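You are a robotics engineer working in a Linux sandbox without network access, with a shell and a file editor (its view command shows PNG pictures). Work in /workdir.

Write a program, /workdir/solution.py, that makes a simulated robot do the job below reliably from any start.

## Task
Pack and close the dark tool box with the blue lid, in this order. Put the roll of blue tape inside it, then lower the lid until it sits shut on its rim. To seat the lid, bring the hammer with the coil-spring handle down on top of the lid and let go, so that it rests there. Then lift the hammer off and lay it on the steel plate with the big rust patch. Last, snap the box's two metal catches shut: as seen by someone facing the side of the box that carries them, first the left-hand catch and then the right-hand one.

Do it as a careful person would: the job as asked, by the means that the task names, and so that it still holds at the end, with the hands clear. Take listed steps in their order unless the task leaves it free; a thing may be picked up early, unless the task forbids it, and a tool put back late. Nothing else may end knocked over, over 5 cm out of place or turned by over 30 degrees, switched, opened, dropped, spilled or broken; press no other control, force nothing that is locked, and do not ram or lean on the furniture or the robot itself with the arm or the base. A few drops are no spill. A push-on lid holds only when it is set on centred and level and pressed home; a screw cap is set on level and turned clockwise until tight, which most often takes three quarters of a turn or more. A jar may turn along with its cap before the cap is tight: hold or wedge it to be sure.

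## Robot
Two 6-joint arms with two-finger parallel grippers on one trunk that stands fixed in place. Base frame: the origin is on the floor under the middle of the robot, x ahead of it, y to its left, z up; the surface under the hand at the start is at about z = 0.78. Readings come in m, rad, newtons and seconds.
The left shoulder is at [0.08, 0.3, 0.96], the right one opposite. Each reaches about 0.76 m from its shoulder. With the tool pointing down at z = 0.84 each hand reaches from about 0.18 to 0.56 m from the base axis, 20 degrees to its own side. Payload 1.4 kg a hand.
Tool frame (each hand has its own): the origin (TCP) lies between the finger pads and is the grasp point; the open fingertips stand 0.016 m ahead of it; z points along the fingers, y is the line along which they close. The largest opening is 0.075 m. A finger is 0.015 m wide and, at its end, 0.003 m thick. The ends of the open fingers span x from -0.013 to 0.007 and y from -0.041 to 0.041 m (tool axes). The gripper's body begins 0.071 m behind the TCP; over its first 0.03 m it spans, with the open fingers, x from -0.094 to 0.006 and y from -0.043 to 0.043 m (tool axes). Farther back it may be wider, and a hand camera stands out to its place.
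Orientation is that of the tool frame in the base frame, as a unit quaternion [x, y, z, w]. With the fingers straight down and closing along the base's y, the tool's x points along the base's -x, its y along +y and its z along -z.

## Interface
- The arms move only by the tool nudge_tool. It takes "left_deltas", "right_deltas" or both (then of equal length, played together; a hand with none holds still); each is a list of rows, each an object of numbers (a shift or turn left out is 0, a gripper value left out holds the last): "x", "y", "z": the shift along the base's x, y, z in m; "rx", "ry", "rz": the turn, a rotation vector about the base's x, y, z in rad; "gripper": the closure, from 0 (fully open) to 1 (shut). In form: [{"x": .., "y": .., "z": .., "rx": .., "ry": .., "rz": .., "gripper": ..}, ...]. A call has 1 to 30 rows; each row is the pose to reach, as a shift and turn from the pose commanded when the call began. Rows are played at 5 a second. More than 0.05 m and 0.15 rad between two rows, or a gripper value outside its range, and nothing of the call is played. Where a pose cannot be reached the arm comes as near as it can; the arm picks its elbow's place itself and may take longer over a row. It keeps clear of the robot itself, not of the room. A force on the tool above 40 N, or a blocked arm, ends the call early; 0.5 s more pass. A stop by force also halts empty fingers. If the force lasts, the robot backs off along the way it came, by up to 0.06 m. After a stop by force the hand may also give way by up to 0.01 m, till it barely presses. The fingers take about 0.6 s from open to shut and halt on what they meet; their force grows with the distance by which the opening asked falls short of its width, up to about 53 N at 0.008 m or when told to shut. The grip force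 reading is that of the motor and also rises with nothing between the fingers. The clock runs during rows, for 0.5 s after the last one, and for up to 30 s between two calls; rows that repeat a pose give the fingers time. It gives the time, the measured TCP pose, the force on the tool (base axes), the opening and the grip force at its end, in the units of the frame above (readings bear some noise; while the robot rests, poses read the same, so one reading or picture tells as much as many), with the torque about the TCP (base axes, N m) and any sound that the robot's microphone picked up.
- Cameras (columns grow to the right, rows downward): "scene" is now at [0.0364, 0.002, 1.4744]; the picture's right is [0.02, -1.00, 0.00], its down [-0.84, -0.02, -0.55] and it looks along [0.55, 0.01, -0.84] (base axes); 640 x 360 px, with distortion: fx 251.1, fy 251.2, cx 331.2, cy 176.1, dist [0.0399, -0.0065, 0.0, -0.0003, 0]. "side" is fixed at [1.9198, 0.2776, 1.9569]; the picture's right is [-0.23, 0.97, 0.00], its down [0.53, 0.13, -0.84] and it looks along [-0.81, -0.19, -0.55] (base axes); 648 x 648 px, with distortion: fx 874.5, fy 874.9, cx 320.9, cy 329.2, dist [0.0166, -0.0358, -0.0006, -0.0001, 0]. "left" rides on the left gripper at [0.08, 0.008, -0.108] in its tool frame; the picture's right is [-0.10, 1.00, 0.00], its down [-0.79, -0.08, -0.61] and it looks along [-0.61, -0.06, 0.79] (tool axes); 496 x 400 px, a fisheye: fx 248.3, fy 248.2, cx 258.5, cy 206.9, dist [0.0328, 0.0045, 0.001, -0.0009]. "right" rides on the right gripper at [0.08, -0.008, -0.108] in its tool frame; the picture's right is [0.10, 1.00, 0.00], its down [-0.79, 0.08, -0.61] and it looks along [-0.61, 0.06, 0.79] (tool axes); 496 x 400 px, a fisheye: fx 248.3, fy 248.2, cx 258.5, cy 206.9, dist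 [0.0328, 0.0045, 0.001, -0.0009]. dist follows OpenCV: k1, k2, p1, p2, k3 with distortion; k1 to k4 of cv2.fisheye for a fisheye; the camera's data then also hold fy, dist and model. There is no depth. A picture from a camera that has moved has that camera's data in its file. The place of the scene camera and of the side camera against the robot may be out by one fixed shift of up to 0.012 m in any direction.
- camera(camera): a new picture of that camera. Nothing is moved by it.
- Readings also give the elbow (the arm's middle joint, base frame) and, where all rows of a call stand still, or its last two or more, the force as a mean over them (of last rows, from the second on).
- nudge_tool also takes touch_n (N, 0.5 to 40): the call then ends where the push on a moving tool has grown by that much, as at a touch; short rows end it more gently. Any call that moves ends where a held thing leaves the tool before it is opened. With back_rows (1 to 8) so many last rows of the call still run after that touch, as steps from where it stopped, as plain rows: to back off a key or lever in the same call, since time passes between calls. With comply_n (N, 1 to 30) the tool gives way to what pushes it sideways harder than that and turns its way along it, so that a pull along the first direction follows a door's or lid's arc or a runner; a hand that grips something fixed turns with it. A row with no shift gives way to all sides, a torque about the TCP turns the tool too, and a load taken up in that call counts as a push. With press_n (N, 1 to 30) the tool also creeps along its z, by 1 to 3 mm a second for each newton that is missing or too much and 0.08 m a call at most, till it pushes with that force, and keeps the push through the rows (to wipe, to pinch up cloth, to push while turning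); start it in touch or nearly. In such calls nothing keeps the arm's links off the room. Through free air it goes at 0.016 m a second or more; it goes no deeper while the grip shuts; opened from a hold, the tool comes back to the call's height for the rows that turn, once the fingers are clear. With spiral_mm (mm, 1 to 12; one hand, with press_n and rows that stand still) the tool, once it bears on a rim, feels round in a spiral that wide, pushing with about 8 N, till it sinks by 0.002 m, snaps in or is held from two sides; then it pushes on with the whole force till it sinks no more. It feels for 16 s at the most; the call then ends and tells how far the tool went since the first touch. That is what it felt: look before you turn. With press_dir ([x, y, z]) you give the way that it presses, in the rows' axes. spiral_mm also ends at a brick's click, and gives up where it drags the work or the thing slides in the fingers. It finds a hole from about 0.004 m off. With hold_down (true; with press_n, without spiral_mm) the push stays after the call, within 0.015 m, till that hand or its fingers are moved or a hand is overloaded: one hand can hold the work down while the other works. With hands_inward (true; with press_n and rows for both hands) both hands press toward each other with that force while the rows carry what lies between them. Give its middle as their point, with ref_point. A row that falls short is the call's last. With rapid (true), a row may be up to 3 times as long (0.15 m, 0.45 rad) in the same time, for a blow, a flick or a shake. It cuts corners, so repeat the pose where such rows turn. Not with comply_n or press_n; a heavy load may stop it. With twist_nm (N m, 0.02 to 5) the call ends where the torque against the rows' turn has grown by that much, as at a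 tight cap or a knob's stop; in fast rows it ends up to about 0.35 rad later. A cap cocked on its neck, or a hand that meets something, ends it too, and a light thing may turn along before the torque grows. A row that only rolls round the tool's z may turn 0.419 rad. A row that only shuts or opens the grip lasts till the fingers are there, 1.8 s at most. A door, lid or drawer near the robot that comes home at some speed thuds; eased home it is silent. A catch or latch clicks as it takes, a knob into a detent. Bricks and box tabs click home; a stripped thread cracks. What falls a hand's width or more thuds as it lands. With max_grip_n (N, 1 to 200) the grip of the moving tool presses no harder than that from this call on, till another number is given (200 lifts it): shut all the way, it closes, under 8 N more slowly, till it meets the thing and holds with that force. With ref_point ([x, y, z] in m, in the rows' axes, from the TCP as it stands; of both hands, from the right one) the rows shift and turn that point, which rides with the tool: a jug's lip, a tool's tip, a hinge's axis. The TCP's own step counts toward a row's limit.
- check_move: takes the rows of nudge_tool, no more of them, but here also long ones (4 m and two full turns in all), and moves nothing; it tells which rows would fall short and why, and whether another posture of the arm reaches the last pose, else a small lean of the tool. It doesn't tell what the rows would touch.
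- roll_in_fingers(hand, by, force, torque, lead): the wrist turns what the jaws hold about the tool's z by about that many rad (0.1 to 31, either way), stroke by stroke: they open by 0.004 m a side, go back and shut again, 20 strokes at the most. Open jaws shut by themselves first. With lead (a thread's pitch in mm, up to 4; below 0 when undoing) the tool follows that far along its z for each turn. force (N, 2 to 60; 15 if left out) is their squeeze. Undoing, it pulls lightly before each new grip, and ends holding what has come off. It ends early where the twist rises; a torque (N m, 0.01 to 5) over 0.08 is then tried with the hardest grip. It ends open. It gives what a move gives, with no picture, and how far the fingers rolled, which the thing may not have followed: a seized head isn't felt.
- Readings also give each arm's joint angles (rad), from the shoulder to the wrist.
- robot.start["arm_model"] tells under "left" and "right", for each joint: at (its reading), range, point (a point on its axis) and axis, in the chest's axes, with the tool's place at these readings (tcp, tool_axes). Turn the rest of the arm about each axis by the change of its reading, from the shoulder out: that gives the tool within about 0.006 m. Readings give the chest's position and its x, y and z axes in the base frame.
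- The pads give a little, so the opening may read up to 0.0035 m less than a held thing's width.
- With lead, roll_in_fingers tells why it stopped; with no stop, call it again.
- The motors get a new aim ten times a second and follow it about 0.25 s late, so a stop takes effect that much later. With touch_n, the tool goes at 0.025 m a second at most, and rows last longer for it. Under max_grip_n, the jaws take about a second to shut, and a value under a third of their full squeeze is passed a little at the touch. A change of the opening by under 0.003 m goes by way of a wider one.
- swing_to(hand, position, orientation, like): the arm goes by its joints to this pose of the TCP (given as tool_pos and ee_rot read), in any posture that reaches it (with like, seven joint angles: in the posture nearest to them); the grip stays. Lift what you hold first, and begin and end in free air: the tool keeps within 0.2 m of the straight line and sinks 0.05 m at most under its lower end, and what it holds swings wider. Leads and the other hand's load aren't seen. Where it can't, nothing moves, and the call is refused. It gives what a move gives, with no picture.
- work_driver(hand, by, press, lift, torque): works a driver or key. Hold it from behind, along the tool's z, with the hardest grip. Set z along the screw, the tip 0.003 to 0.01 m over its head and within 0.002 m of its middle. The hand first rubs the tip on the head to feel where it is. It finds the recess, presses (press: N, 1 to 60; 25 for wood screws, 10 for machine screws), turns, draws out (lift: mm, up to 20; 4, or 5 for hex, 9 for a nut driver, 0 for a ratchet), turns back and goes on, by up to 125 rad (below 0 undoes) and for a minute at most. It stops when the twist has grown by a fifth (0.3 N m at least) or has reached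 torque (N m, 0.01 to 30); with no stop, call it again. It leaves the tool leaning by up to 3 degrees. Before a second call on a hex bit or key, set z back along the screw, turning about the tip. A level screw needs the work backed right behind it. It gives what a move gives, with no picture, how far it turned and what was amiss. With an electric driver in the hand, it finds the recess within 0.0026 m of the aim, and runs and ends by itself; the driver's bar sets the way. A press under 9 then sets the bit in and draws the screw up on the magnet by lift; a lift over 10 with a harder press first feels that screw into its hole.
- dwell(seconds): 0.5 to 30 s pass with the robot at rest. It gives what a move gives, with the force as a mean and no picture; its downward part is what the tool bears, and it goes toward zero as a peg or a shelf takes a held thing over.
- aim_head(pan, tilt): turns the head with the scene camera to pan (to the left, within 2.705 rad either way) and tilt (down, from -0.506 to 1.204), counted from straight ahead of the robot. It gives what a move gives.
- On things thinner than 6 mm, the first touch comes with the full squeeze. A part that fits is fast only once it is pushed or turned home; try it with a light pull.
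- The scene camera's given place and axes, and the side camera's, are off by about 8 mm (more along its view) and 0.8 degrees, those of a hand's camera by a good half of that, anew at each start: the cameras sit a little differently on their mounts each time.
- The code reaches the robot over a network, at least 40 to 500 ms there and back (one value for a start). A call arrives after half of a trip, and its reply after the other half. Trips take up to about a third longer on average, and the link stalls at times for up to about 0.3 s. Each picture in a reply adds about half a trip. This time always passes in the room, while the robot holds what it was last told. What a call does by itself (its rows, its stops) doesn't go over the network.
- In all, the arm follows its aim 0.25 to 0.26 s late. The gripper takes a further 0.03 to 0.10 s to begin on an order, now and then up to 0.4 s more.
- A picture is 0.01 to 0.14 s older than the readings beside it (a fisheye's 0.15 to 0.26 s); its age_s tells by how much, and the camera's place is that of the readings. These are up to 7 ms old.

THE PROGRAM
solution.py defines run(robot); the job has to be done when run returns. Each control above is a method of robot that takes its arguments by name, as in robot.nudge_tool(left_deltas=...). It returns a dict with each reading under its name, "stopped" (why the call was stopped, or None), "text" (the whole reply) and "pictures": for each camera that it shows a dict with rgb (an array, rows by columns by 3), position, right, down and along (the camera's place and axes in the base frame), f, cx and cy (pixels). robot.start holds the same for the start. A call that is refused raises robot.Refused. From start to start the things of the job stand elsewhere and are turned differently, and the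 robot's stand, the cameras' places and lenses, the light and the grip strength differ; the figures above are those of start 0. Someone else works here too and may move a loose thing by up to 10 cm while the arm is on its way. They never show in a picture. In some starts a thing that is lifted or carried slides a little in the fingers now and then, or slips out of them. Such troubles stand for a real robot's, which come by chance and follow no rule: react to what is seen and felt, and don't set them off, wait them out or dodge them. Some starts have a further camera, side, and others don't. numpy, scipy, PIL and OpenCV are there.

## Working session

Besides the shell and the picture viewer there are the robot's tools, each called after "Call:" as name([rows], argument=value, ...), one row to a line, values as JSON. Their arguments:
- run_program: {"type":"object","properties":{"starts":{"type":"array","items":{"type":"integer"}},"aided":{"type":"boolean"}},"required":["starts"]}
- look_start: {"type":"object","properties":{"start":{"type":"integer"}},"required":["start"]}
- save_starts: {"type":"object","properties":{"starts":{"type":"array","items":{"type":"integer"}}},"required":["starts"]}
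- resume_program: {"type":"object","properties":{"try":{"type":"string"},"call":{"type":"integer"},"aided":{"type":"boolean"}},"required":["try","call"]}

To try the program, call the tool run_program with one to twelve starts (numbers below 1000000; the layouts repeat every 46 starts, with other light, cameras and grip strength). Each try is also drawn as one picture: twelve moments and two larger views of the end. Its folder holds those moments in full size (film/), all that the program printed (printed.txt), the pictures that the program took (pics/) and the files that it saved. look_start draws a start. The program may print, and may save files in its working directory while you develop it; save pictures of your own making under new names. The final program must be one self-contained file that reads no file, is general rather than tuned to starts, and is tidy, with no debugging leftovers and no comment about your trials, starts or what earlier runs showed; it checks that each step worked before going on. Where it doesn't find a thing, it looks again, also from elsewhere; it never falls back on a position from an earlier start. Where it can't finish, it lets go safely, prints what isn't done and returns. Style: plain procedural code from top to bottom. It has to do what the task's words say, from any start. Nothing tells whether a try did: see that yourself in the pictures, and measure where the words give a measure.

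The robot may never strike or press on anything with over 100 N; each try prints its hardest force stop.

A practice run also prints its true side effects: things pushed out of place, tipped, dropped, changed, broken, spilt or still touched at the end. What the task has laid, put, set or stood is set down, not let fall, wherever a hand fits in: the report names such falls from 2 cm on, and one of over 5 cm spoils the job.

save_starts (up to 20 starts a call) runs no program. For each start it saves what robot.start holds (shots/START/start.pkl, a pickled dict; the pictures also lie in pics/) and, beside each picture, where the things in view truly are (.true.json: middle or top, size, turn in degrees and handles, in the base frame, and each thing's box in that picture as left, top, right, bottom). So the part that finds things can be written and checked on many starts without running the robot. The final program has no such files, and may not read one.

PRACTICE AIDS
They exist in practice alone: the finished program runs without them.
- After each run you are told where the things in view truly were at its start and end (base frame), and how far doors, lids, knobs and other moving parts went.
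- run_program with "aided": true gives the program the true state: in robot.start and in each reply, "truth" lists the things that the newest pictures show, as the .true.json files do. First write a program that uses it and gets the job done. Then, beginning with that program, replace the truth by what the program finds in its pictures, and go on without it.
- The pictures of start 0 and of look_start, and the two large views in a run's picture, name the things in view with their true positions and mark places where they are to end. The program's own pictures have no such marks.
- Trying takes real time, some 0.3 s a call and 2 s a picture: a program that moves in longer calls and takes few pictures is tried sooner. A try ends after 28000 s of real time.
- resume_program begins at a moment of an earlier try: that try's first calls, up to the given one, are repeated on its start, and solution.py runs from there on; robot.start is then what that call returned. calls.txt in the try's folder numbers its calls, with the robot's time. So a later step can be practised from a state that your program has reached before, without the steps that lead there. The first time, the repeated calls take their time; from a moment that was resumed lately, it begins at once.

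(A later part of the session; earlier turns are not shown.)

```bash
cd /workdir/dev/src && cat 10_head.py 20_arm.py 30_pictures.py
```

```text
"""Pack the tool box, shut its lid, seat the lid with the hammer, lay the hammer on the rusty plate, snap the catches.

A thing's pose is (x, y, z, yaw) in the base frame, z being the height of what it stands on. The box's own x runs along
its length, away from the robot, and its y points to the side with the catches. All that is known of the room is kept
in one dict, `w`.
"""
import itertools
from collections import namedtuple
from functools import partial

import cv2
import numpy as np
from scipy.spatial import ConvexHull
from scipy.spatial.transform import Rotation

# The things of the job, in m and rad.
BENCH = 0.78
CLUTTER_TOP = BENCH + 0.05
BOX_HALF = np.array([0.199, 0.102])
BOX_HEIGHT = 0.123
BOX_FLOOR = 0.004
HINGE = np.array([0.0, -0.106, 0.124])
LID_OPEN, LID_AJAR = np.radians([105, 84])
LID_HEIGHT, LID_BEVEL = 0.054, 0.006
BAR = np.array([0.0, 0.106, 0.069])               # middle of the lid's carrying bar, from the hinge
BAR_HALF = np.array([0.07, 0.011])
LIP, LIP_HALF = np.array([0.0, 0.213, 0.008]), np.array([0.035, 0.006, 0.004])      # on the lid's front, from the hinge
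CATCH_PIVOTS = {"left": np.array([0.112, 0.111, 0.102]), "right": np.array([-0.112, 0.111, 0.102])}
OPEN_CATCH, OPEN_CATCH_HALF = np.array([0.0, 0.021, -0.001]), np.array([0.02, 0.027, 0.006])        # from its pivot
TAPE_OUTER, TAPE_CORE, TAPE_INNER, TAPE_HEIGHT = 0.056, 0.041, 0.038, 0.025
HEAD_AT, HEAD_HALF, HEAD_RADIUS = 0.133, 0.066, 0.009    # along the hammer from its middle, towards the head
COIL_FROM, COIL_TO, COIL_RADIUS = -0.142, -0.008, 0.0145
SHAFT_RADIUS, SHAFT_HEIGHT, HAMMER_SLOPE = 0.0042, 0.012, 0.03
BALANCE_AT = 0.036
PLATE_HALF, PLATE_HEIGHT = np.array([0.08, 0.06]), 0.008

# The robot.
HANDS = ("left", "right")
ARM_ROOT = {"left": np.array([0.06, 0.3, 0.96]), "right": np.array([0.06, -0.3, 0.96])}
STAND, STAND_HALF = np.array([0.04, 0, 0.85]), np.array([0.12, 0.42, 0.042])
ROOT_OFFSET, UPPER_ARM, FOREARM, FOREARM_KINK, WRIST_LINK, PALM, CRANK = 0.02, 0.264, 0.2523, 0.24, 0.074, 0.1663, 0.044
JOINT_LOW = np.array([-2.5, -1.53, 0.0, -1.536, -1.53, -2.06])
JOINT_HIGH = np.array([2.5, 2.05, 3.05, 1.536, 1.53, 2.06])
PARKED = {"left": np.array([0.95, -0.25, 1.9, 1.05, 0, 0]), "right": np.array([-0.95, -0.25, 1.9, 1.05, 0, 0])}
FULL_OPENING = 0.075
HAND_BIAS = 0.006                                 # how much farther across the bench a hand reads than it is
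FINGERTIP = 0.016
CAMERA = np.array([0.087, 0, -0.117])
HOLD_LOW, HOLD_HIGH = [-1, -0.3, -0.6, 0.005], [1, 0.85, 0.6, 0.07]
STANDOFF = 0.06
OPENING = {"tape": 0.05, "hammer": 0.04}          # of the fingers on their way to a thing
THICKNESS = {"tape": 0.018, "hammer": 0.009}      # as the fingers read it
CATCH_STROKE = np.array([[0, 28, -30], [0, 28, 6], [0, 23, 18], [0, 13, 26], [0, 0, 30]]) / 1000     # from its pivot
TURNING_SPOT = np.array([-0.17, 0.104, 0.06])     # pushed in here, by its near corner, the box turns about its far end
FINGER_CORNERS = [(0.005, 0.001, 0.016), (-0.01, 0.001, 0.016), (0.005, 0.0, -0.07), (0.005, 0.026, -0.066),
                  (-0.09, 0.0, -0.066), (-0.09, 0.024, -0.066)]

X, Y, Z = np.eye(3)
DOWN = np.diag([-1.0, 1.0, -1.0])                 # the tool with its fingers down and its camera towards -x
RANDOM = np.random.default_rng(0)

# How a hand takes a thing to a place: its hold on the thing where it lies, and where it is set down.
Plan = namedtuple("Plan", "cost hand hold place final_hold")


class Unfinished(Exception):
    """A step can't be done."""


# ---------------------------------------------------------------- geometry

def turn(axis, angle):
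    """Rotation matrices about one axis of the frame (0, 1 or 2), for any shape of angle."""
    angle = np.asarray(angle, float)
    i, j = (axis + 1) % 3, (axis + 2) % 3
    rot = np.zeros(angle.shape + (3, 3))
    rot[..., axis, axis] = 1
    rot[..., i, i] = rot[..., j, j] = np.cos(angle)
    rot[..., j, i] = np.sin(angle)
    rot[..., i, j] = -np.sin(angle)
    return rot


def apply(rot, vector):
    return np.einsum("...ij,...j->...i", rot, vector)


def to_base(pose, point):
    """A point of a thing's own frame, in the base frame."""
    return pose[..., :3] + apply(turn(2, pose[..., 3]), point)


def within(pose, place):
    """A pose given in a thing's own frame, in the base frame."""
    return np.concatenate([to_base(pose, place[..., :3]), pose[3] + place[..., 3:]], -1)


def to_own(pose, point):
    return apply(turn(2, -pose[..., 3]), point - pose[..., :3])


def on_lid(angle, point):
    """A point of the lid (counted from the hinge), in the box's frame."""
    return HINGE + apply(turn(0, angle), point)


def length(vector):
    return np.sqrt(np.einsum("...i,...i->...", vector, vector))


def unit(vector):
    return vector / (length(vector)[..., None] + 1e-12)


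def excess(value):
    return np.maximum(value, 0)


def stack(*parts):
    return np.stack(np.broadcast_arrays(*parts), -1).astype(float)


def ring(radius, height, count=24):
    angle = np.linspace(0, 2 * np.pi, count, endpoint=False)
    return stack(radius * np.cos(angle), radius * np.sin(angle), height)


def minimise(cost, low, high, size=60, rounds=40, first=600, guess=None):
    """Differential evolution within bounds; cost rates rows of parameters. Gives the best row and its cost."""
    low, high = np.asarray(low, float), np.asarray(high, float)
    rows = RANDOM.uniform(low, high, (first, len(low)))
    if guess is not None:
        rows[0] = np.clip(guess, low, high)
    costs = np.concatenate([cost(rows[i:i + 300]) for i in range(0, first, 300)])
    keep = np.argsort(costs)[:size]
    rows, costs = rows[keep], costs[keep]
    for _ in range(rounds):
        leaders = np.argsort(costs)[RANDOM.integers(0, max(size // 6, 2), size)]
        step = RANDOM.uniform(0.35, 0.85, (size, 1))
        trial = rows + step * (rows[leaders] - rows + rows[RANDOM.permutation(size)] - rows[RANDOM.permutation(size)])
        trial = np.clip(np.where(RANDOM.random(rows.shape) < 0.9, trial, rows), low, high)
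        new = cost(trial)
        better = new < costs
        rows[better], costs[better] = trial[better], new[better]
    return rows[costs.argmin()], costs.min()


# ---------------------------------------------------------------- the arms

def arm_frames(hand, q):
    """Places of the joints and pose of the tool for joint angles q, which are counted alike for both arms."""
    out = stack(np.cos(q[..., 0]), np.sin(q[..., 0]), 0)
    side = stack(-np.sin(q[..., 0]), np.cos(q[..., 0]), 0)

    def heading(angle):
        return np.sin(angle)[..., None] * out + np.cos(angle)[..., None] * Z

    pitch = np.cumsum(q[..., 1:4], -1)
    shoulder = ARM_ROOT[hand] + ROOT_OFFSET * out
    elbow = shoulder + UPPER_ARM * heading(pitch[..., 0])
    knuckle = elbow + FOREARM * heading(pitch[..., 1] - FOREARM_KINK)
    wrist = knuckle + WRIST_LINK * heading(pitch[..., 2])
    outer = heading(pitch[..., 2] - np.pi / 2)
    along = np.cos(q[..., 4:5]) * heading(pitch[..., 2]) + np.sin(q[..., 4:5]) * side
    rot = np.stack([-outer, np.cross(outer, along), along], -1) @ turn(2, q[..., 5])
    tcp = wrist + apply(rot, np.array([CRANK, 0, PALM]))
    return {"shoulder": shoulder, "elbow": elbow, "crest": elbow + 0.06 * heading(pitch[..., 1] - np.pi / 2),
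            "knuckle": knuckle, "wrist": wrist, "motor": wrist + 0.065 * outer, "tcp": tcp, "rot": rot}


def joint_angles(hand, tcp, rot):
    """Joint angles for poses of the tool, and the reach that the arm has to spare there (below 0: too far)."""
    wrist = tcp - apply(rot, np.array([CRANK, 0, PALM])) - ARM_ROOT[hand]
    swing = np.arctan2(wrist[..., 1], wrist[..., 0])
    local = turn(2, -swing) @ rot
    yaw = np.arcsin(np.clip(local[..., 1, 2], -1, 1))
    pitch = np.arctan2(local[..., 0, 2], local[..., 2, 2]) % (2 * np.pi)
    inner = stack(np.cos(pitch), 0, -np.sin(pitch))
    roll = np.arctan2(-np.sum(local[..., 1] * inner, -1), np.sum(local[..., 0] * inner, -1))
    out = np.hypot(wrist[..., 0], wrist[..., 1]) - ROOT_OFFSET - WRIST_LINK * np.sin(pitch)
    up = wrist[..., 2] - WRIST_LINK * np.cos(pitch)
    span = np.hypot(out, up)
    bend = np.arccos(np.clip((span ** 2 - UPPER_ARM ** 2 - FOREARM ** 2) / (2 * UPPER_ARM * FOREARM), -1, 1))
    lift = np.arctan2(out, up) - np.arctan2(FOREARM * np.sin(bend), UPPER_ARM + FOREARM * np.cos(bend))
    elbow = bend + FOREARM_KINK
    return stack(swing, lift, elbow, pitch - lift - elbow, yaw, roll), UPPER_ARM + FOREARM - span


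def finger_balls(opening):
    """The two fingers as balls (x, y, z, radius) in the tool's frame."""
    one = np.array([[-0.003, 0.001, 0.009, 0.007], [-0.008, 0.002, -0.007, 0.010], [-0.004, 0.006, -0.03, 0.011],
                    [-0.028, 0.003, -0.028, 0.009], [-0.005, 0.011, -0.058, 0.013], [-0.033, 0.011, -0.056, 0.013],
                    [-0.058, 0.010, -0.058, 0.012], [-0.086, 0.011, -0.067, 0.012]]) + [0, opening / 2, 0, 0]
    return np.vstack([one, one * [1, -1, 1, 1]])


def tool_balls(opening):
    """Fingers, the gripper's body, and the camera on its stalk."""
    plate = [[x, y, -0.086, 0.017] for x in (-0.008, -0.044, -0.08) for y in (-0.029, 0.029)]
    barrel = [[-CRANK, 0, -0.115, 0.031], [-CRANK, 0, -0.148, 0.031], [-0.086, 0, -0.112, 0.02]]
    camera = [[0.087, 0, -0.117, 0.022], [0.05, 0, -0.12, 0.012], [0.015, 0, -0.12, 0.012]]
    return np.vstack([finger_balls(opening), plate, barrel, camera])


def arm_balls(hand, q, balls):
    """Centres and radii of the whole arm as balls: first those that ride with the tool, then the links."""
    f = arm_frames(hand, q)
    tool = f["tcp"][..., None, :] + balls[:, :3] @ np.swapaxes(f["rot"], -1, -2)
    links = [f["wrist"], f["motor"], f["knuckle"], f["elbow"], f["crest"]]
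    links += [f["crest"] + k * (f["knuckle"] - f["crest"]) for k in (0.2, 0.4, 0.6, 0.8)]
    links += [f["shoulder"] + k * (f["elbow"] - f["shoulder"]) for k in (0.4, 0.6, 0.8)]
    radii = np.r_[balls[:, 3], 0.038, 0.046, 0.042, 0.046, [0.04] * 8]
    return np.concatenate([tool, np.stack(links, -2)], -2), radii


def hammer_line():
    """Five points each along the hammer's coil, shaft and head."""
    return np.r_[stack(np.linspace(COIL_FROM, COIL_TO - 0.02, 5), 0, SHAFT_HEIGHT),
                 stack(np.linspace(COIL_TO - 0.01, HEAD_AT, 5), 0, SHAFT_HEIGHT),
                 stack(HEAD_AT, np.linspace(-HEAD_HALF, HEAD_HALF, 5), HEAD_RADIUS)]


def load_balls(w, hand):
    """What a hand holds, as groups of balls in its tool's frame."""
    if w["held"] is None or w["held"][0] != hand:
        return []
    _, name, (point, rot) = w["held"]
    if name == "tape":
        groups = [(ring(0.045, TAPE_HEIGHT / 2, 10), 0.02)]
    else:
        groups = zip(np.split(hammer_line(), [5, 10]), (COIL_RADIUS + 0.003, SHAFT_RADIUS + 0.003, HEAD_RADIUS + 0.005))
    return [np.c_[(own - point) @ rot, np.full(len(own), radius)] for own, radius in groups]


def tool_pose(w, hand):
    reading = w["reading"]
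    return np.array(reading[hand + "_tool_pos"]), Rotation.from_quat(reading[hand + "_ee_rot"]).as_matrix()


def joints_now(w, hand):
    swing, lift, _, elbow, pitch, yaw, roll = w["reading"][hand + "_joint angles"]
    mirror = -1 if hand == "left" else 1
    return np.array([mirror * swing, lift, elbow, pitch, mirror * (np.pi / 2 - yaw), mirror * roll])


def opening_now(w, hand):
    return w["reading"][hand + "_width"]


# ---------------------------------------------------------------- pictures

def project(pic, points):
    """Pixels of points in the base frame; what lies too far off the axis is put outside the picture."""
    local = (points - pic["position"]) @ pic["axes"]
    x, y, z = local[..., 0], local[..., 1], local[..., 2]
    k, off = pic["dist"], np.hypot(x, y) + 1e-9
    if pic["model"] == "fisheye":
        angle = np.minimum(np.arctan2(off, z), 1.7)
        sq = angle * angle
        radius = angle * (1 + sq * (k[0] + sq * (k[1] + sq * (k[2] + sq * k[3]))))
    else:
        slope = np.minimum(off / np.maximum(z, 1e-6), 2.6)
        sq = slope * slope
        radius = slope * (1 + sq * (k[0] + sq * (k[1] + sq * k[4])))
    return np.stack([pic["cx"] + pic["f"] * radius * x / off, pic["cy"] + pic["fy"] * radius * y / off], -1)


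def sample(image, pixels):
    """Values of an image at pixels of any shape; 0 outside."""
    grid = pixels.reshape(-1, pixels.shape[-2], 2).astype(np.float32)
    return cv2.remap(image, grid, None, cv2.INTER_LINEAR).reshape(pixels.shape[:-1] + image.shape[2:])


def cover(pic, mask, centres, radii):
    """Blank the hull of some balls out of a mask."""
    ray = unit(centres - pic["position"])
    across = unit(np.cross(ray, pic["axes"][:, 1] + 0.01))
    angle = np.linspace(0, 2 * np.pi, 10, endpoint=False)[:, None, None]
    rim = centres + radii[:, None] * (np.cos(angle) * across + np.sin(angle) * np.cross(ray, across))
    ahead = ray @ pic["axes"][:, 2] > 0.1
    if ahead.any():
        cv2.fillConvexPoly(mask, cv2.convexHull(project(pic, rim[:, ahead]).reshape(-1, 2).astype(np.int32)), 0)


def prepare(w, name, pic):
    """Add to a picture its cues (brightness, blueness, redness, roughness) and a mask of what the robot leaves free."""
    pic = dict(pic, name=name, axes=np.stack([pic["right"], pic["down"], pic["along"]], -1))
    if name in HANDS:
        pic["pivot"] = tool_pose(w, name)[0]
    else:
        pic["pivot"] = pic["position"] = pic["position"] + w["head shift"]
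        pic["axes"] = pic["axes"] @ Rotation.from_rotvec(w["head turn"]).as_matrix()
    rgb = pic["rgb"].astype(np.float32)
    free = np.full(rgb.shape[:2], 1, np.uint8)
    if pic["model"] == "fisheye":
        rows, cols = np.indices(free.shape)
        free[np.hypot(cols - pic["cx"], rows - pic["cy"]) > 1.06 * pic["f"]] = 0
    for hand in HANDS:
        centres, radii = arm_balls(hand, joints_now(w, hand), tool_balls(opening_now(w, hand)))
        tcp, rot = tool_pose(w, hand)
        for balls in load_balls(w, hand):
            cover(pic, free, tcp + balls[:, :3] @ rot.T, balls[:, 3])
        if hand == name:
            half = opening_now(w, hand) / 2
            finger = np.array([[x, half + y, z] for x, y, z in FINGER_CORNERS])
            body = np.array([[x, y, z] for x in (0.006, -0.09) for y in (-0.046, 0.046) for z in (-0.064, -0.16)])
            for part in (finger, finger * [1, -1, 1], body):
                cover(pic, free, tcp + part @ rot.T, np.full(len(part), 0.0045))
        else:
            for group in (range(25), range(25, 28), [23, 28, 29, 30], [30, 31, 32, 33], [31, 37, 38, 39]):
                cover(pic, free, centres[group], radii[group] + 0.008)
    if name == "scene":
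        cover(pic, free, STAND + STAND_HALF * np.array(list(itertools.product((-1, 1), repeat=3))), np.full(8, 0.015))
    red, green, blue = np.log(cv2.GaussianBlur(rgb, (0, 0), 0.8) + 6).transpose(2, 0, 1)
    bright = np.log(rgb.mean(2) + 6)
    smooth = cv2.GaussianBlur(bright, (0, 0), 3) if name in HANDS else cv2.medianBlur(bright, 5)
    rough = cv2.GaussianBlur(np.abs(bright - smooth), (0, 0), 2 if name in HANDS else 1.2)
    pic["cues"] = np.dstack([bright, blue - red, red - green, rough])
    pic["free"] = free.astype(np.float32)
    return pic


def look(w, name):
    return prepare(w, name, w["robot"].camera(camera=name)["pictures"][name])


def slab(half, rings, corner):
    """Vertices of a rounded rectangular solid; rings lists (height, inset)."""
    angles = np.radians(np.arange(0, 360, 90)[:, None] + [0, 45, 90])
    signs = np.array([[1, 1], [-1, 1], [-1, -1], [1, -1]])[:, None]
    return np.vstack([np.c_[(signs * (half - inset - corner) + corner * stack(np.cos(angles), np.sin(angles)))
                            .reshape(-1, 2), np.full(12, height)] for height, inset in rings])


def hidden(eye, points, vertices):
    """Which points lie behind a convex solid, seen from the eye."""
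    planes = ConvexHull(vertices).equations
    start = planes[:, :3] @ eye + planes[:, 3] + 0.001
    rate = (points - eye) @ planes[:, :3].T
    cross = -start / np.where(np.abs(rate) < 1e-9, 1e-9, rate)
    enter = np.where(rate < 0, cross, 0).max(-1)
    leave = np.where(rate >= 0, cross, 1).min(-1)
    return enter < np.minimum(leave, 0.99)


def contrast(bright=0.0, blue=0.0, red=0.0, rough=0.0, reverse=-1.0):
    """How the cues should rise across an edge, going outward, and how much a fall counts as an edge too."""
    return np.array([bright, blue, red, rough, reverse])


def strew(eye, starts, ends, middle, expected, step):
    """Points along lines, a set angle apart from the eye. Rows: point, outward direction, expected contrast."""
    rows = [np.zeros((0, 11))]
    for a, b in zip(starts, ends):
        outward = unit(np.cross(a - eye, b - eye))
        outward = outward * np.sign(outward @ (a - middle))
        count = round(length(unit(a - eye) - unit(b - eye)) / step)
        points = a + (np.arange(count)[:, None] + 0.5) / max(count, 1) * (b - a)
        rows.append(np.c_[points, np.tile(np.r_[outward, expected], (count, 1))])
    return np.vstack(rows)


def outline(eye, vertices, expected, step):
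    """Edge rows round a convex solid as the eye sees it."""
    hull = ConvexHull(vertices)
    facing = hull.equations[:, :3] @ eye + hull.equations[:, 3] > 0
    face, corner = np.nonzero(facing[:, None] & ~facing[hull.neighbors])
    starts, ends = (vertices[hull.simplices[face, (corner + k) % 3]] for k in (1, 2))
    return strew(eye, starts, ends, vertices.mean(0), expected, step)


def visible(eye, edges, solids):
    for vertices in solids:
        edges = edges[~hidden(eye, edges[:, :3], vertices)]
    return edges


def place_in_view(pic, pose, points, change):
    """Pixels of a thing's points when its pose (along its own axes) and the camera's turn are changed."""
    rot, seen = Rotation.from_rotvec(-change[:, 4:]).as_matrix(), within(pose, change[:, :4])
    own = points @ np.swapaxes(rot @ turn(2, seen[:, 3]), -1, -2)
    return project(pic, own + (apply(rot, seen[:, :3] - pic["pivot"]) + pic["pivot"])[:, None])


def fit_edges(pic, pose, edges_of, doubt):
    """Fit a thing's edges to a picture, letting the camera be somewhat off too.

    doubt tells how well each part of the pose is known. Gives the pose, the share of edges met, and the change.
    From a hand's camera the pose is the one that the hand must aim for, so its height takes up the hand's own error.
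    """
    doubt = np.r_[doubt, np.full(3, 0.045 if pic["name"] in HANDS else 0.01)]
    change, reach, score = np.zeros(7), 2.5 * doubt, 0.0
    for blur in (7, 3.5, 1.4) if pic["name"] in HANDS else (4, 2, 1.1):
        seen = within(pose, change[:4])
        eye = pic["pivot"] + Rotation.from_rotvec(change[4:]).apply(pic["position"] - pic["pivot"])
        edges = edges_of(to_own(seen, eye), 5 / pic["f"])
        if len(edges) < 25:
            return pose, 0.0, change
        here = place_in_view(pic, pose, edges[:, :3], change[None])[0]
        normal = unit(place_in_view(pic, pose, edges[:, :3] + 0.001 * edges[:, 3:6], change[None])[0] - here)
        keep = sample(pic["free"], here) > 0.9
        if keep.sum() < 25:
            return pose, 0.0, change
        edges, normal = edges[keep], normal[keep]
        weight = cv2.GaussianBlur(pic["free"], (0, 0), blur)[..., None] + 1e-3
        smooth = cv2.GaussianBlur(pic["cues"] * pic["free"][..., None], (0, 0), blur) / weight
        slopes = np.dstack([np.gradient(smooth, axis=1), np.gradient(smooth, axis=0)])
        slopes = (slopes * 2.5 * blur * pic["free"][..., None]).astype(np.float32)
        mix = np.c_[normal[:, :1] * edges[:, 6:10], normal[:, 1:] * edges[:, 6:10]]

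        def support(changes):
            step = np.einsum("nki,ki->nk", sample(slopes, place_in_view(pic, pose, edges[:, :3], changes)), mix)
            step = np.maximum(step, -edges[:, 10] * step)
            return step / np.sqrt(step * step + 0.3 ** 2)

        def cost(changes):
            return -support(changes).sum(-1) * 150 / max(len(edges), 100) + 0.5 * np.sum((changes / doubt) ** 2, -1)

        change = minimise(cost, change - reach, change + reach, 50, 40, guess=change)[0]
        reach = np.minimum(reach, [0.015, 0.015, 0.008, 0.06, 0.04, 0.04, 0.04])
        score = float(np.mean(support(change[None]) > 0.35))
    return within(pose, change[:4] * [1, 1, pic["name"] in HANDS, 1]), score, change
```

```bash
cd /workdir/dev/src && cat 35_things.py 50_motion.py
```

```text
def from_above(pic, pose, radius, pitch):
    """The cues and the free mask in a level plane round a pose. Columns run along its x, rows along its y."""
    ticks = np.arange(-radius, radius, pitch)
    points = to_base(pose, stack(ticks[None], ticks[:, None], 0))
    pixels = project(pic, points)
    return sample(pic["cues"], pixels), sample(pic["free"], pixels), points


def scan(pic, middle, radius, yaws, maps_of, judge, pitch=0.003):
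    """Try each place within a radius of a point, and each yaw, for a flat thing. Gives the best pose and its rating.

    maps_of turns cues seen from above into maps. judge rates all places at once from the means of these maps over
    rectangles of the thing's own frame; a mean is NaN where too little of its rectangle is seen.
    """
    span = radius + 0.15
    cues, free, points = from_above(pic, np.r_[middle, 0], span, pitch)
    layers = np.dstack([maps_of(cues, free, pitch) * free[..., None], free]).astype(np.float32)
    size, rim = len(free), round(0.15 / pitch)
    offsets = (np.arange(rim, size - rim) - span / pitch) * pitch
    inside = np.hypot(offsets[None], offsets[:, None]) <= radius
    best = (np.r_[middle, 0], -1.0)
    for yaw in yaws:
        spin = cv2.getRotationMatrix2D((span / pitch, span / pitch), np.degrees(yaw), 1)
        sums = cv2.integral(cv2.warpAffine(layers, spin, (size, size)), sdepth=cv2.CV_32F).transpose(2, 0, 1)

        def mean(index, *rectangle):
            left, right, low, high = (np.round(np.array(rectangle) / pitch + 0.5).astype(int) + rim)
            count = len(offsets)

            def total(table):
                band = table[high:high + count] - table[low:low + count]
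                return band[:, right:right + count] - band[:, left:left + count]

            seen = total(sums[-1])
            return total(sums[index]) / np.where(seen > 0.4 * (right - left) * (high - low), seen, np.nan)

        rating = np.where(inside, np.nan_to_num(judge(mean), nan=-1), -1)
        row, column = np.unravel_index(rating.argmax(), rating.shape)
        if rating[row, column] > best[1]:
            best = (within(np.r_[middle, yaw], stack(offsets[column], offsets[row], 0, 0)), rating[row, column])
    return best


def against_surroundings(cues, free, pitch):
    """The cues less their median over some 7 cm."""
    filled = np.where(free[..., None] > 0.5, cues, np.median(cues[free > 0.5], 0) if free.max() > 0.5 else 0)
    coded = np.clip((filled - [2, -2, -2, 0]) * 60, 0, 255).astype(np.uint8)
    return (coded.astype(np.float32) - cv2.medianBlur(coded, 2 * round(0.035 / pitch) + 1)) / 60


def vote(value, scale):
    """From -1 to 1, and 0 where nothing is seen."""
    return np.nan_to_num(np.clip(value / scale, -1, 1))


# ---------------------------------------------------------------- the box in a picture

# Lines in mm from a catch's pivot: the sides of its bright mounting plate, and the outline of its keeper on the lid.
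CATCH_LINES = [([(-23, -5, 7), (-23, -5, 21)], contrast(bright=-1, reverse=0)),
               ([(23, -5, 7), (23, -5, 21)], contrast(bright=-1, reverse=0)),
               ([(-18, -1, 26), (-18, -1, 33), (18, -1, 33), (18, -1, 26)], contrast(blue=1, reverse=0))]


def body_solid():
    return slab(BOX_HALF, [(0.0, 0.003), (0.005, 0.0), (BOX_HEIGHT, 0.0)], 0.012)


def lid_solid(angle):
    rings = [(0.0, 0.0), (LID_HEIGHT - LID_BEVEL, 0.0), (LID_HEIGHT, LID_BEVEL)]
    return on_lid(angle, slab(BOX_HALF, rings, 0.012) + [0, -HINGE[1], 0])


def bar_solid(angle):
    return on_lid(angle, BAR + slab(BAR_HALF, [(-0.0045, 0.004), (0.0, 0.0), (0.0045, 0.004)], 0.002))


def box_edges(eye, step, lid):
    """The box's edges: its dark body against brighter things, its blue lid against less blue ones, the grey bar."""
    body, top = body_solid(), lid_solid(lid)
    bar = outline(eye, bar_solid(lid), contrast(blue=1, reverse=0), step / 2)
    parts = [visible(eye, outline(eye, body, contrast(bright=1, reverse=0.5), step), [top]),
             visible(eye, outline(eye, top, contrast(blue=-1), step), [body]),
             visible(eye, outline(eye, top, contrast(bright=0.7, reverse=1), 2 * step), [body]),
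             visible(eye, bar[np.abs(bar[:, 0]) < BAR_HALF[0] - 0.008], [body, top])]
    if lid < 0.1:
        rim = top[:12]
        seam = strew(eye, rim, np.roll(rim, 1, 0), top.mean(0), contrast(blue=-1), step)
        parts.append(visible(eye, seam, [top, body - [0, 0, 0.002]]))
        for pivot, (corners, expected) in itertools.product(CATCH_PIVOTS.values(), CATCH_LINES):
            line = pivot + np.array(corners) / 1000
            fitting = strew(eye, line[:-1], line[1:], pivot + 0.022 * Z, expected, step / 3)
            parts.append(visible(eye, fitting, [top, body]))
    return np.vstack(parts)


def fit_box(pic, pose, lid):
    return fit_edges(pic, pose, partial(box_edges, lid=lid), [0.018, 0.018, 0.006, 0.04])


def bench_colour(pic):
    cues, free, _ = from_above(pic, np.array([0.55, 0, BENCH, 0]), 0.4, 0.01)
    seen = cues[free > 0.5] if free.max() > 0.5 else cues[0]
    return np.median(seen[seen[:, 0] >= np.percentile(seen[:, 0], 60)], 0)


def spot_box(pic, lid):
    """The pose of the box, with its lid at an angle, whose outlines hold the most of dark and of blue."""
    layers = np.dstack([pic["cues"] - bench_colour(pic), pic["free"]])
    bright, blue, _, _, free = cv2.resize(layers, None, None, 0.25, 0.25, cv2.INTER_AREA).transpose(2, 0, 1)
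    like_lid = np.tanh((blue - 0.17) / 0.07) * free
    like_body = np.minimum(np.tanh((-bright - 0.5) / 0.15), np.tanh((0.2 - np.abs(blue - 0.06)) / 0.07)) * free
    worth = np.stack([0 * free, 0.6 * like_body, like_lid]).reshape(3, -1)
    cells, solids = np.arange(free.size), (body_solid()[12:], lid_solid(lid))

    def cost(rows):
        poses, costs = stack(rows[:, 0], rows[:, 1], BENCH, rows[:, 2])[:, None], []
        for shapes in zip(*((project(pic, to_base(poses, solid)) * 4 - 6).astype(np.int32) for solid in solids)):
            labels = np.zeros(free.shape, np.uint8)
            for label, shape in enumerate(shapes, 1):
                cv2.fillConvexPoly(labels, cv2.convexHull(shape), label, shift=4)
            costs.append(-worth[labels.ravel(), cells].sum())
        return np.array(costs)

    x, y, yaw = minimise(cost, [0.3, -0.5, -0.7], [0.85, 0.3, 0.7], 40, 30)[0]
    return np.array([x, y, BENCH, yaw])


def without_box(w, pic):
    """The picture with the box blanked out."""
    free = pic["free"].copy()
    for solid in (body_solid(), lid_solid(w["lid"])):
        cover(pic, free, to_base(w["box"], solid), np.full(len(solid), 0.004))
    return dict(pic, free=free)


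# ---------------------------------------------------------------- tape, hammer and plate in a picture

def tape_edges(eye, step):
    """The blue roll against the bench, and its blue top against its cardboard core."""
    roll, core = np.vstack([ring(TAPE_OUTER, 0), ring(TAPE_OUTER, TAPE_HEIGHT)]), ring(TAPE_CORE, TAPE_HEIGHT)
    return np.vstack([outline(eye, roll, contrast(blue=-1, reverse=0), step),
                      strew(eye, core, np.roll(core, 1, 0), core.mean(0), contrast(blue=1, reverse=0), step)])


def spot_tape(pic, middle, radius):
    """The roll: a blue ring round a middle that isn't blue, with little blue around."""
    def maps_of(cues, free, pitch):
        return cues[..., 1:2]

    def judge(mean):
        hole, votes = mean(0, -0.02, 0.02, -0.02, 0.02), []
        for x, y, _ in ring(1, 0, 12):
            def spot(at):
                return mean(0, at * x - 0.004, at * x + 0.004, at * y - 0.004, at * y + 0.004)
            blue = spot(0.049)
            votes.append(vote(np.minimum(blue - spot(0.029), blue - hole), 0.5) + vote(blue - spot(0.078), 0.5))
        return np.mean(votes, 0) / 2

    pose, rating = scan(pic, middle + TAPE_HEIGHT * Z, radius, [0.0], maps_of, judge)
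    return pose - [0, 0, TAPE_HEIGHT, 0], rating


def hammer_solids():
    """Shaft, coil and head."""
    def rod(stations, radii):
        return np.vstack([ring(radius, at, 10)[:, [2, 0, 1]] for at, radius in zip(stations, radii)])

    def lying(points):
        return points + (SHAFT_HEIGHT + (BALANCE_AT - points[:, :1]) * HAMMER_SLOPE) * Z

    head = rod(np.array([-1, -0.55, 0.55, 1]) * HEAD_HALF, np.array([0.25, 1, 1, 0.25]) * HEAD_RADIUS)[:, [1, 0, 2]]
    coil = rod(np.linspace(COIL_FROM, COIL_TO, 5), np.array([0.55, 0.9, 1, 0.9, 0.55]) * COIL_RADIUS)
    return lying(rod([COIL_TO, HEAD_AT], [SHAFT_RADIUS] * 2)), lying(coil), lying(head + HEAD_AT * X)


def hammer_edges(eye, step, on_box):
    """The hammer is less blue than the lid, but darker and bluer than the bench; its coil and head look rough."""
    shaft, coil, head = hammer_solids()
    steel = {"blue": 3} if on_box else {"bright": 0.7, "blue": -1.5}
    sides = outline(eye, shaft, contrast(**steel), step / 2)
    faint = {cue: rise / 3 for cue, rise in steel.items()}
    return np.vstack([visible(eye, sides[np.abs(sides[:, 3]) < 0.5], [coil, head]),
                      outline(eye, coil, contrast(**faint, rough=-4), step),
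                      visible(eye, outline(eye, head, contrast(**faint, rough=-3), step), [shaft])])


def spot_hammer(pic, middle, radius):
    """The hammer: a thin dark shaft, a thicker coil in line with it at one end, and a head across the other.

    On the bench the coil's steel is bluer than what lies round it, as a wooden handle isn't.
    """
    on_bench = middle[2] < BENCH + BOX_HEIGHT

    def maps_of(cues, free, pitch):
        brighter, bluer, _, _ = against_surroundings(cues, free, pitch).transpose(2, 0, 1)
        on_blue = cues[..., 1] - bluer > 0.1
        odd = np.minimum(np.abs(brighter) + 2 * np.abs(bluer), 0.7)
        return np.dstack([-brighter - 2.5 * bluer * on_blue, odd, 3 * cues[..., 3], bluer])

    def judge(mean):
        def stripe(index, start, end, half, gap):
            sides = np.fmax(mean(index, start, end, gap, gap + 0.008), mean(index, start, end, -gap - 0.008, -gap))
            return mean(index, start, end, -half, half) - sides

        shaft = sum(vote(stripe(0, at, at + 0.036, 0.004, 0.01), 0.4) for at in (0.002, 0.04, 0.078)) / 3
        coil = sum(vote(np.maximum(*(stripe(index, at, at + 0.04, 0.012, 0.02) for index in (1, 2))), 0.25)
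                   for at in (-0.135, -0.095, -0.055)) / 3
        head = sum(vote(mean(1, 0.126, 0.14, at, at + 0.036)
                        - np.fmax(mean(1, 0.1, 0.112, at, at + 0.036), mean(1, 0.146, 0.149, at, at + 0.036)), 0.25)
                   for at in (-0.05, 0.014)) / 2
        votes = [shaft, coil, head, np.minimum(np.minimum(shaft, coil), head)]
        if on_bench:
            votes.append(vote(stripe(3, -0.13, -0.02, 0.009, 0.02), 0.06))
        return sum(votes) / len(votes)

    pose, rating = scan(pic, middle + SHAFT_HEIGHT * Z, radius, np.radians(np.arange(0, 360, 4)), maps_of, judge)
    return pose - [0, 0, SHAFT_HEIGHT, 0], rating


def plate_edges(eye, step):
    return outline(eye, slab(PLATE_HALF, [(0, 0), (PLATE_HEIGHT, 0)], 0.002), contrast(bright=1.5, reverse=0), step)


def spot_plate(pic, middle, radius):
    """The plate: a broad red-brown patch within a grey border."""
    def maps_of(cues, free, pitch):
        return np.dstack([cues[..., 2] - 0.5 * cues[..., 1], cues[..., 0]])

    def judge(mean):
        long, wide = PLATE_HALF
        borders = [(long - 0.012, long - 0.002, -wide, wide), (0.002 - long, 0.012 - long, -wide, wide),
                   (-long, long, wide - 0.01, wide - 0.002), (-long, long, 0.002 - wide, 0.01 - wide)]
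        beyond = [(long + 0.003, long + 0.015, -wide, wide), (-long - 0.015, -long - 0.003, -wide, wide),
                  (-long, long, wide + 0.003, wide + 0.015), (-long, long, -wide - 0.015, -wide - 0.003)]
        rust = [mean(0, x, x + 0.045, y, y + 0.03) for x in (-0.045, 0) for y in (-0.03, 0)]
        patch = np.mean([vote(part - mean(0, *border), 0.5) for part in rust for border in borders], 0)
        rim = np.mean([vote(mean(1, *outer) - mean(1, *inner), 0.5) for inner, outer in zip(borders, beyond)], 0)
        return 0.7 * patch + 0.3 * rim

    yaws = np.radians(np.arange(0, 180, 7.5))
    pose, rating = scan(pic, middle + PLATE_HEIGHT * Z, radius, yaws, maps_of, judge, 0.004)
    return pose - [0, 0, PLATE_HEIGHT, 0], rating


def clutter_near(pic, pose, hammer):
    """A function that tells, for points near a pose, how much the bench there looks like some thing (from 0 to 1).

    The hammer doesn't count, and nor does what lies right at the pose.
    """
    pitch, radius = 0.003, 0.5
    cues, free, places = from_above(pic, pose + [0, 0, 0.012, 0], radius, pitch)
    odd = np.clip(np.abs(against_surroundings(cues, free, pitch)[..., 0]) / 0.3 - 1, 0, 1) * (free > 0.9)
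    odd *= distance_to(hammer_blocks(hammer), places) > 0.02
    odd = cv2.dilate(cv2.GaussianBlur(odd.astype(np.float32), (0, 0), 3), np.ones((11, 11)))

    def clutter(points):
        own = to_own(pose, points)[..., :2]
        return sample(odd, (own + radius) / pitch) * np.any(np.abs(own) > PLATE_HALF + 0.04, -1)

    return clutter


# ---------------------------------------------------------------- keeping clear

def block(pose, middle, half, rot=np.eye(3)):
    """An obstacle given in a thing's own frame, as (centre, axes, half size) in the base frame."""
    return to_base(pose, np.asarray(middle, float)), turn(2, pose[3]) @ rot, np.asarray(half, float)


def box_blocks(w, lid, without=()):
    """The box with its lid at an angle, hollow while it is open, and its open catches."""
    pose, (long, wide), high = w["box"], BOX_HALF + 0.002, BOX_HEIGHT / 2
    if lid > 1.0:
        blocks = [block(pose, [side * (long - 0.002), 0, high], [0.002, wide, high]) for side in (-1, 1)]
        blocks += [block(pose, [0, side * (wide - 0.002), high], [long, 0.002, high]) for side in (-1, 1)]
    else:
        blocks = [block(pose, [0, 0, high], [long, wide, high])]
    blocks.append(block(pose, on_lid(lid, [0, 0.106, LID_HEIGHT / 2]), [long, wide, LID_HEIGHT / 2], turn(0, lid)))
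    blocks.append(block(pose, on_lid(lid, BAR - [0, 0, 0.005]), [0.082, 0.01, 0.011], turn(0, lid)))
    blocks.append(block(pose, on_lid(lid, LIP), LIP_HALF, turn(0, lid)))
    return blocks + [block(pose, CATCH_PIVOTS[side] + OPEN_CATCH, OPEN_CATCH_HALF)
                     for side in w["open catches"] if side not in without]


def hammer_blocks(pose):
    return [block(pose, [0, 0, COIL_RADIUS], [0.142, COIL_RADIUS, COIL_RADIUS]),
            block(pose, [HEAD_AT, 0, HEAD_RADIUS], [HEAD_RADIUS, HEAD_HALF, HEAD_RADIUS])]


def obstacles(w, without=()):
    """All that the arms must keep clear of, but for the bench top."""
    blocks = [block(np.zeros(4), STAND, STAND_HALF), block(np.zeros(4), [-0.04, 0, 1.2], [0.03, 0.03, 0.35])]
    if w["box"] is None:
        blocks.append(block(np.zeros(4), [0.7, 0, BENCH], [0.4, 0.4, 0.33]))
    elif "box" not in without:
        blocks += box_blocks(w, w["lid"], without)
    if w["tape"] is not None and "tape" not in without:
        blocks.append(block(w["tape"], [0, 0, TAPE_HEIGHT / 2], [0.05, 0.05, TAPE_HEIGHT / 2]))
    if w["hammer"] is not None and "hammer" not in without:
        blocks += hammer_blocks(w["hammer"])
    return blocks


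def distance_to(blocks, points):
    """Signed distance from points to the nearest block."""
    flat = np.ascontiguousarray(points.reshape(-1, 3).T, np.float32)
    nearest = np.full(flat.shape[1], 9, np.float32)
    for centre, axes, half in blocks:
        out = np.abs(axes.T.astype(np.float32) @ flat - (centre @ axes).astype(np.float32)[:, None])
        out -= half.astype(np.float32)[:, None]
        beyond = excess(out)
        nearest = np.minimum(nearest, np.sqrt((beyond * beyond).sum(0)) + np.minimum(out.max(0), 0))
    return nearest.reshape(points.shape[:-1])


def room(w, hand, q):
    """The free distance round each ball of an arm and its load. The box, which is easily pushed, gets a wider berth."""
    centres, radii = arm_balls(hand, q, np.vstack([tool_balls(opening_now(w, hand)), *load_balls(w, hand)]))
    free = np.minimum(distance_to(obstacles(w, [w["held"] and w["held"][1]]), centres), centres[..., 2] - CLUTTER_TOP)
    if w["box"] is not None:
        free = np.minimum(free, distance_to(box_blocks(w, w["lid"]), centres) - 0.025)
    return free - radii


def joint_strain(q, slack=0.06):
    return np.sum(excess(JOINT_LOW + slack - q) + excess(q - JOINT_HIGH + slack), -1)


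def awkwardness(hand, tcp, rot, balls, blocks, doubt=0.0):
    """About 0 where the arm takes a pose with reach and room to spare, and over 1 where that is in doubt.

    The nearer a part is to the fingertips, the better its place is known and the less room it needs. Height above the
    bench is welcome too, for what else may lie there.
    """
    q, spare = joint_angles(hand, tcp, rot)
    centres, radii = arm_balls(hand, q, balls)
    height = centres[..., 2] - BENCH - radii
    free = np.minimum(distance_to(blocks, centres) - radii - doubt, height)
    back = np.r_[length(balls[:, :3]), np.full(12, 0.17)]
    lacking = np.max(np.clip(0.2 * back - 0.012, -0.01, 0.022) * np.where(back < 0.16, 0.8, 1) - free, -1)
    body = back > 0.06
    margins = stack(free[..., body].min(-1) / 0.02, height[..., body].min(-1) / 0.03, spare / 0.02)
    return (100 * excess(lacking) + 12 * joint_strain(q) + 100 * excess(0.012 - spare)
            + 0.3 * np.exp(-excess(margins)).sum(-1))


def plan_path(w, hand, start, goal):
    """A smooth way in joint angles that stays clear of the obstacles and above the clutter on the bench."""
    t = (1 - np.cos(np.linspace(0, np.pi, 28)))[:, None] / 2
    ends = room(w, hand, np.array([start, goal]))

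    def curve(bends, t):
        first, second = bends[:, None, :6], bends[:, None, 6:]
        return start + t * (goal - start) + 6.75 * t * (1 - t) * ((1 - t) * first + t * second)

    def lack(q):
        tcp = arm_frames(hand, q)["tcp"]
        wanted = np.minimum(ends[0] - 0.003 + 0.25 * length(tcp - tcp[:, :1])[..., None],
                            ends[1] - 0.003 + 0.25 * length(tcp - tcp[:, -1:])[..., None])
        short = np.minimum(wanted, 0.03) - room(w, hand, q)
        allowed = np.maximum(joint_strain(start, 0.03), joint_strain(goal, 0.03))
        straight = excess(min(start[2], goal[2], 0.5) - q[..., 2])
        return excess(short.max(-1)) + 0.1 * (excess(joint_strain(q, 0.03) - allowed) + straight)

    def cost(bends):
        q = curve(bends, t)
        short = lack(q)
        return length(np.diff(q, axis=1) * [2, 2, 1.5, 1, 1, 0.7]).sum(-1) + 200 * short.max(-1) + 15 * short.sum(-1)

    bends = np.zeros(12)
    for width in (0.45, 1.0):
        if lack(curve(bends[None], t)).max() > (0.002 if width < 1 else 0.008):
            bends = minimise(cost, np.full(12, -width), np.full(12, width), 50, 50, 300, guess=bends)[0]
    if lack(curve(bends[None], t)).max() > 0.03:
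        raise Unfinished("no clear way for the %s hand" % hand)
    return curve(bends[None], np.linspace(0, 1, 120)[:, None])[0]


# ---------------------------------------------------------------- moving

def nudge(w, hand, rows, **options):
    w["reading"] = w["robot"].nudge_tool(**{hand + "_deltas": rows}, **options)
    w["heard"] += w["reading"].get("heard") or ""
    if w["reading"]["stopped"]:
        raise Unfinished("the %s hand was stopped: %s" % (hand, w["reading"]["stopped"]))


def follow(w, hand, tcps, rots, speed):
    """Play a path of tool poses that begins where the hand is, easing in and out."""
    turns = Rotation.from_matrix(rots[1:] @ np.swapaxes(rots[:-1], 1, 2))
    pace = np.maximum(length(np.diff(tcps, axis=0)) / (speed / 5), turns.magnitude() / min(speed * 0.6 + 0.02, 0.125))
    ticks = np.r_[0, np.cumsum(pace + 1e-9)]
    steps = np.ones(int(ticks[-1]) + 3)
    steps[[0, -1]] = 0.4
    where = np.interp(np.cumsum(steps) / steps.sum() * ticks[-1], ticks, np.arange(len(ticks)))
    index = np.minimum(where.astype(int), len(tcps) - 2)
    part = (where - index)[:, None]
    points = tcps[index] + part * (tcps[index + 1] - tcps[index])
    poses = Rotation.from_rotvec(part * turns[index].as_rotvec()) * Rotation.from_matrix(rots[index])
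    origin, facing = tcps[0], Rotation.from_matrix(rots[0])
    for chunk in np.array_split(np.arange(len(points)), (len(points) + 29) // 30):
        deltas = np.c_[points[chunk] - origin, (poses[chunk] * facing.inv()).as_rotvec()]
        nudge(w, hand, [dict(zip(("x", "y", "z", "rx", "ry", "rz"), row)) for row in deltas.tolist()])
        origin, facing = points[chunk[-1]], poses[chunk[-1]]


def slide(w, hand, tcp, rot, speed=0.1, tolerance=1.0):
    """Move the tool in a straight line. Its soft joints fall short, so it is sent on till it is within a tolerance."""
    for _ in range(3):
        here, facing = tool_pose(w, hand)
        follow(w, hand, np.array([here, tcp]), np.array([facing, rot]), speed)
        if length(tool_pose(w, hand)[0] - tcp) < tolerance:
            break


def press(w, hand, force, seconds):
    """Creep down for a time, with no more than a force. Gives the tool's height then."""
    nudge(w, hand, [{}] * round(5 * seconds), press_n=force, press_dir=[0, 0, -1])
    return tool_pose(w, hand)[0][2]


def touch_down(w, hand, force, expected):
    """Sink until the tool bears on something. Tells whether that is about at the expected height."""
    height = press(w, hand, force, 1.6)
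    while height > expected - 0.03:
        before, height = height, press(w, hand, force, 1.0)
        if before - height < 0.002:
            break
    return abs(height - expected) < 0.027


def grip(w, hand, opening, force=200):
    """Move the fingers to an opening and give the one that they reach."""
    nudge(w, hand, [{"gripper": float(np.clip(1 - opening / FULL_OPENING, 0, 1))}], max_grip_n=force)
    return opening_now(w, hand)


def travel(w, hand, goal):
    """Take an arm, and what it holds, to joint angles by a clear way."""
    path = plan_path(w, hand, joints_now(w, hand), np.clip(goal, JOINT_LOW + 0.02, JOINT_HIGH - 0.02))
    frames = arm_frames(hand, path)
    follow(w, hand, frames["tcp"], frames["rot"], 0.22)


def parked(w, hand):
    return np.abs(joints_now(w, hand) - PARKED[hand]).max() < 0.25


def park(w, *hands):
    """Draw arms back to their own sides, high above the bench and out of the head camera's way."""
    for hand in hands:
        if not parked(w, hand):
            travel(w, hand, PARKED[hand])


def go(w, hand, tcp, rot):
    """Take one hand to a pose, with the other out of its way."""
    park(w, *(other for other in HANDS if other != hand))
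    travel(w, hand, joint_angles(hand, tcp, rot)[0])
```

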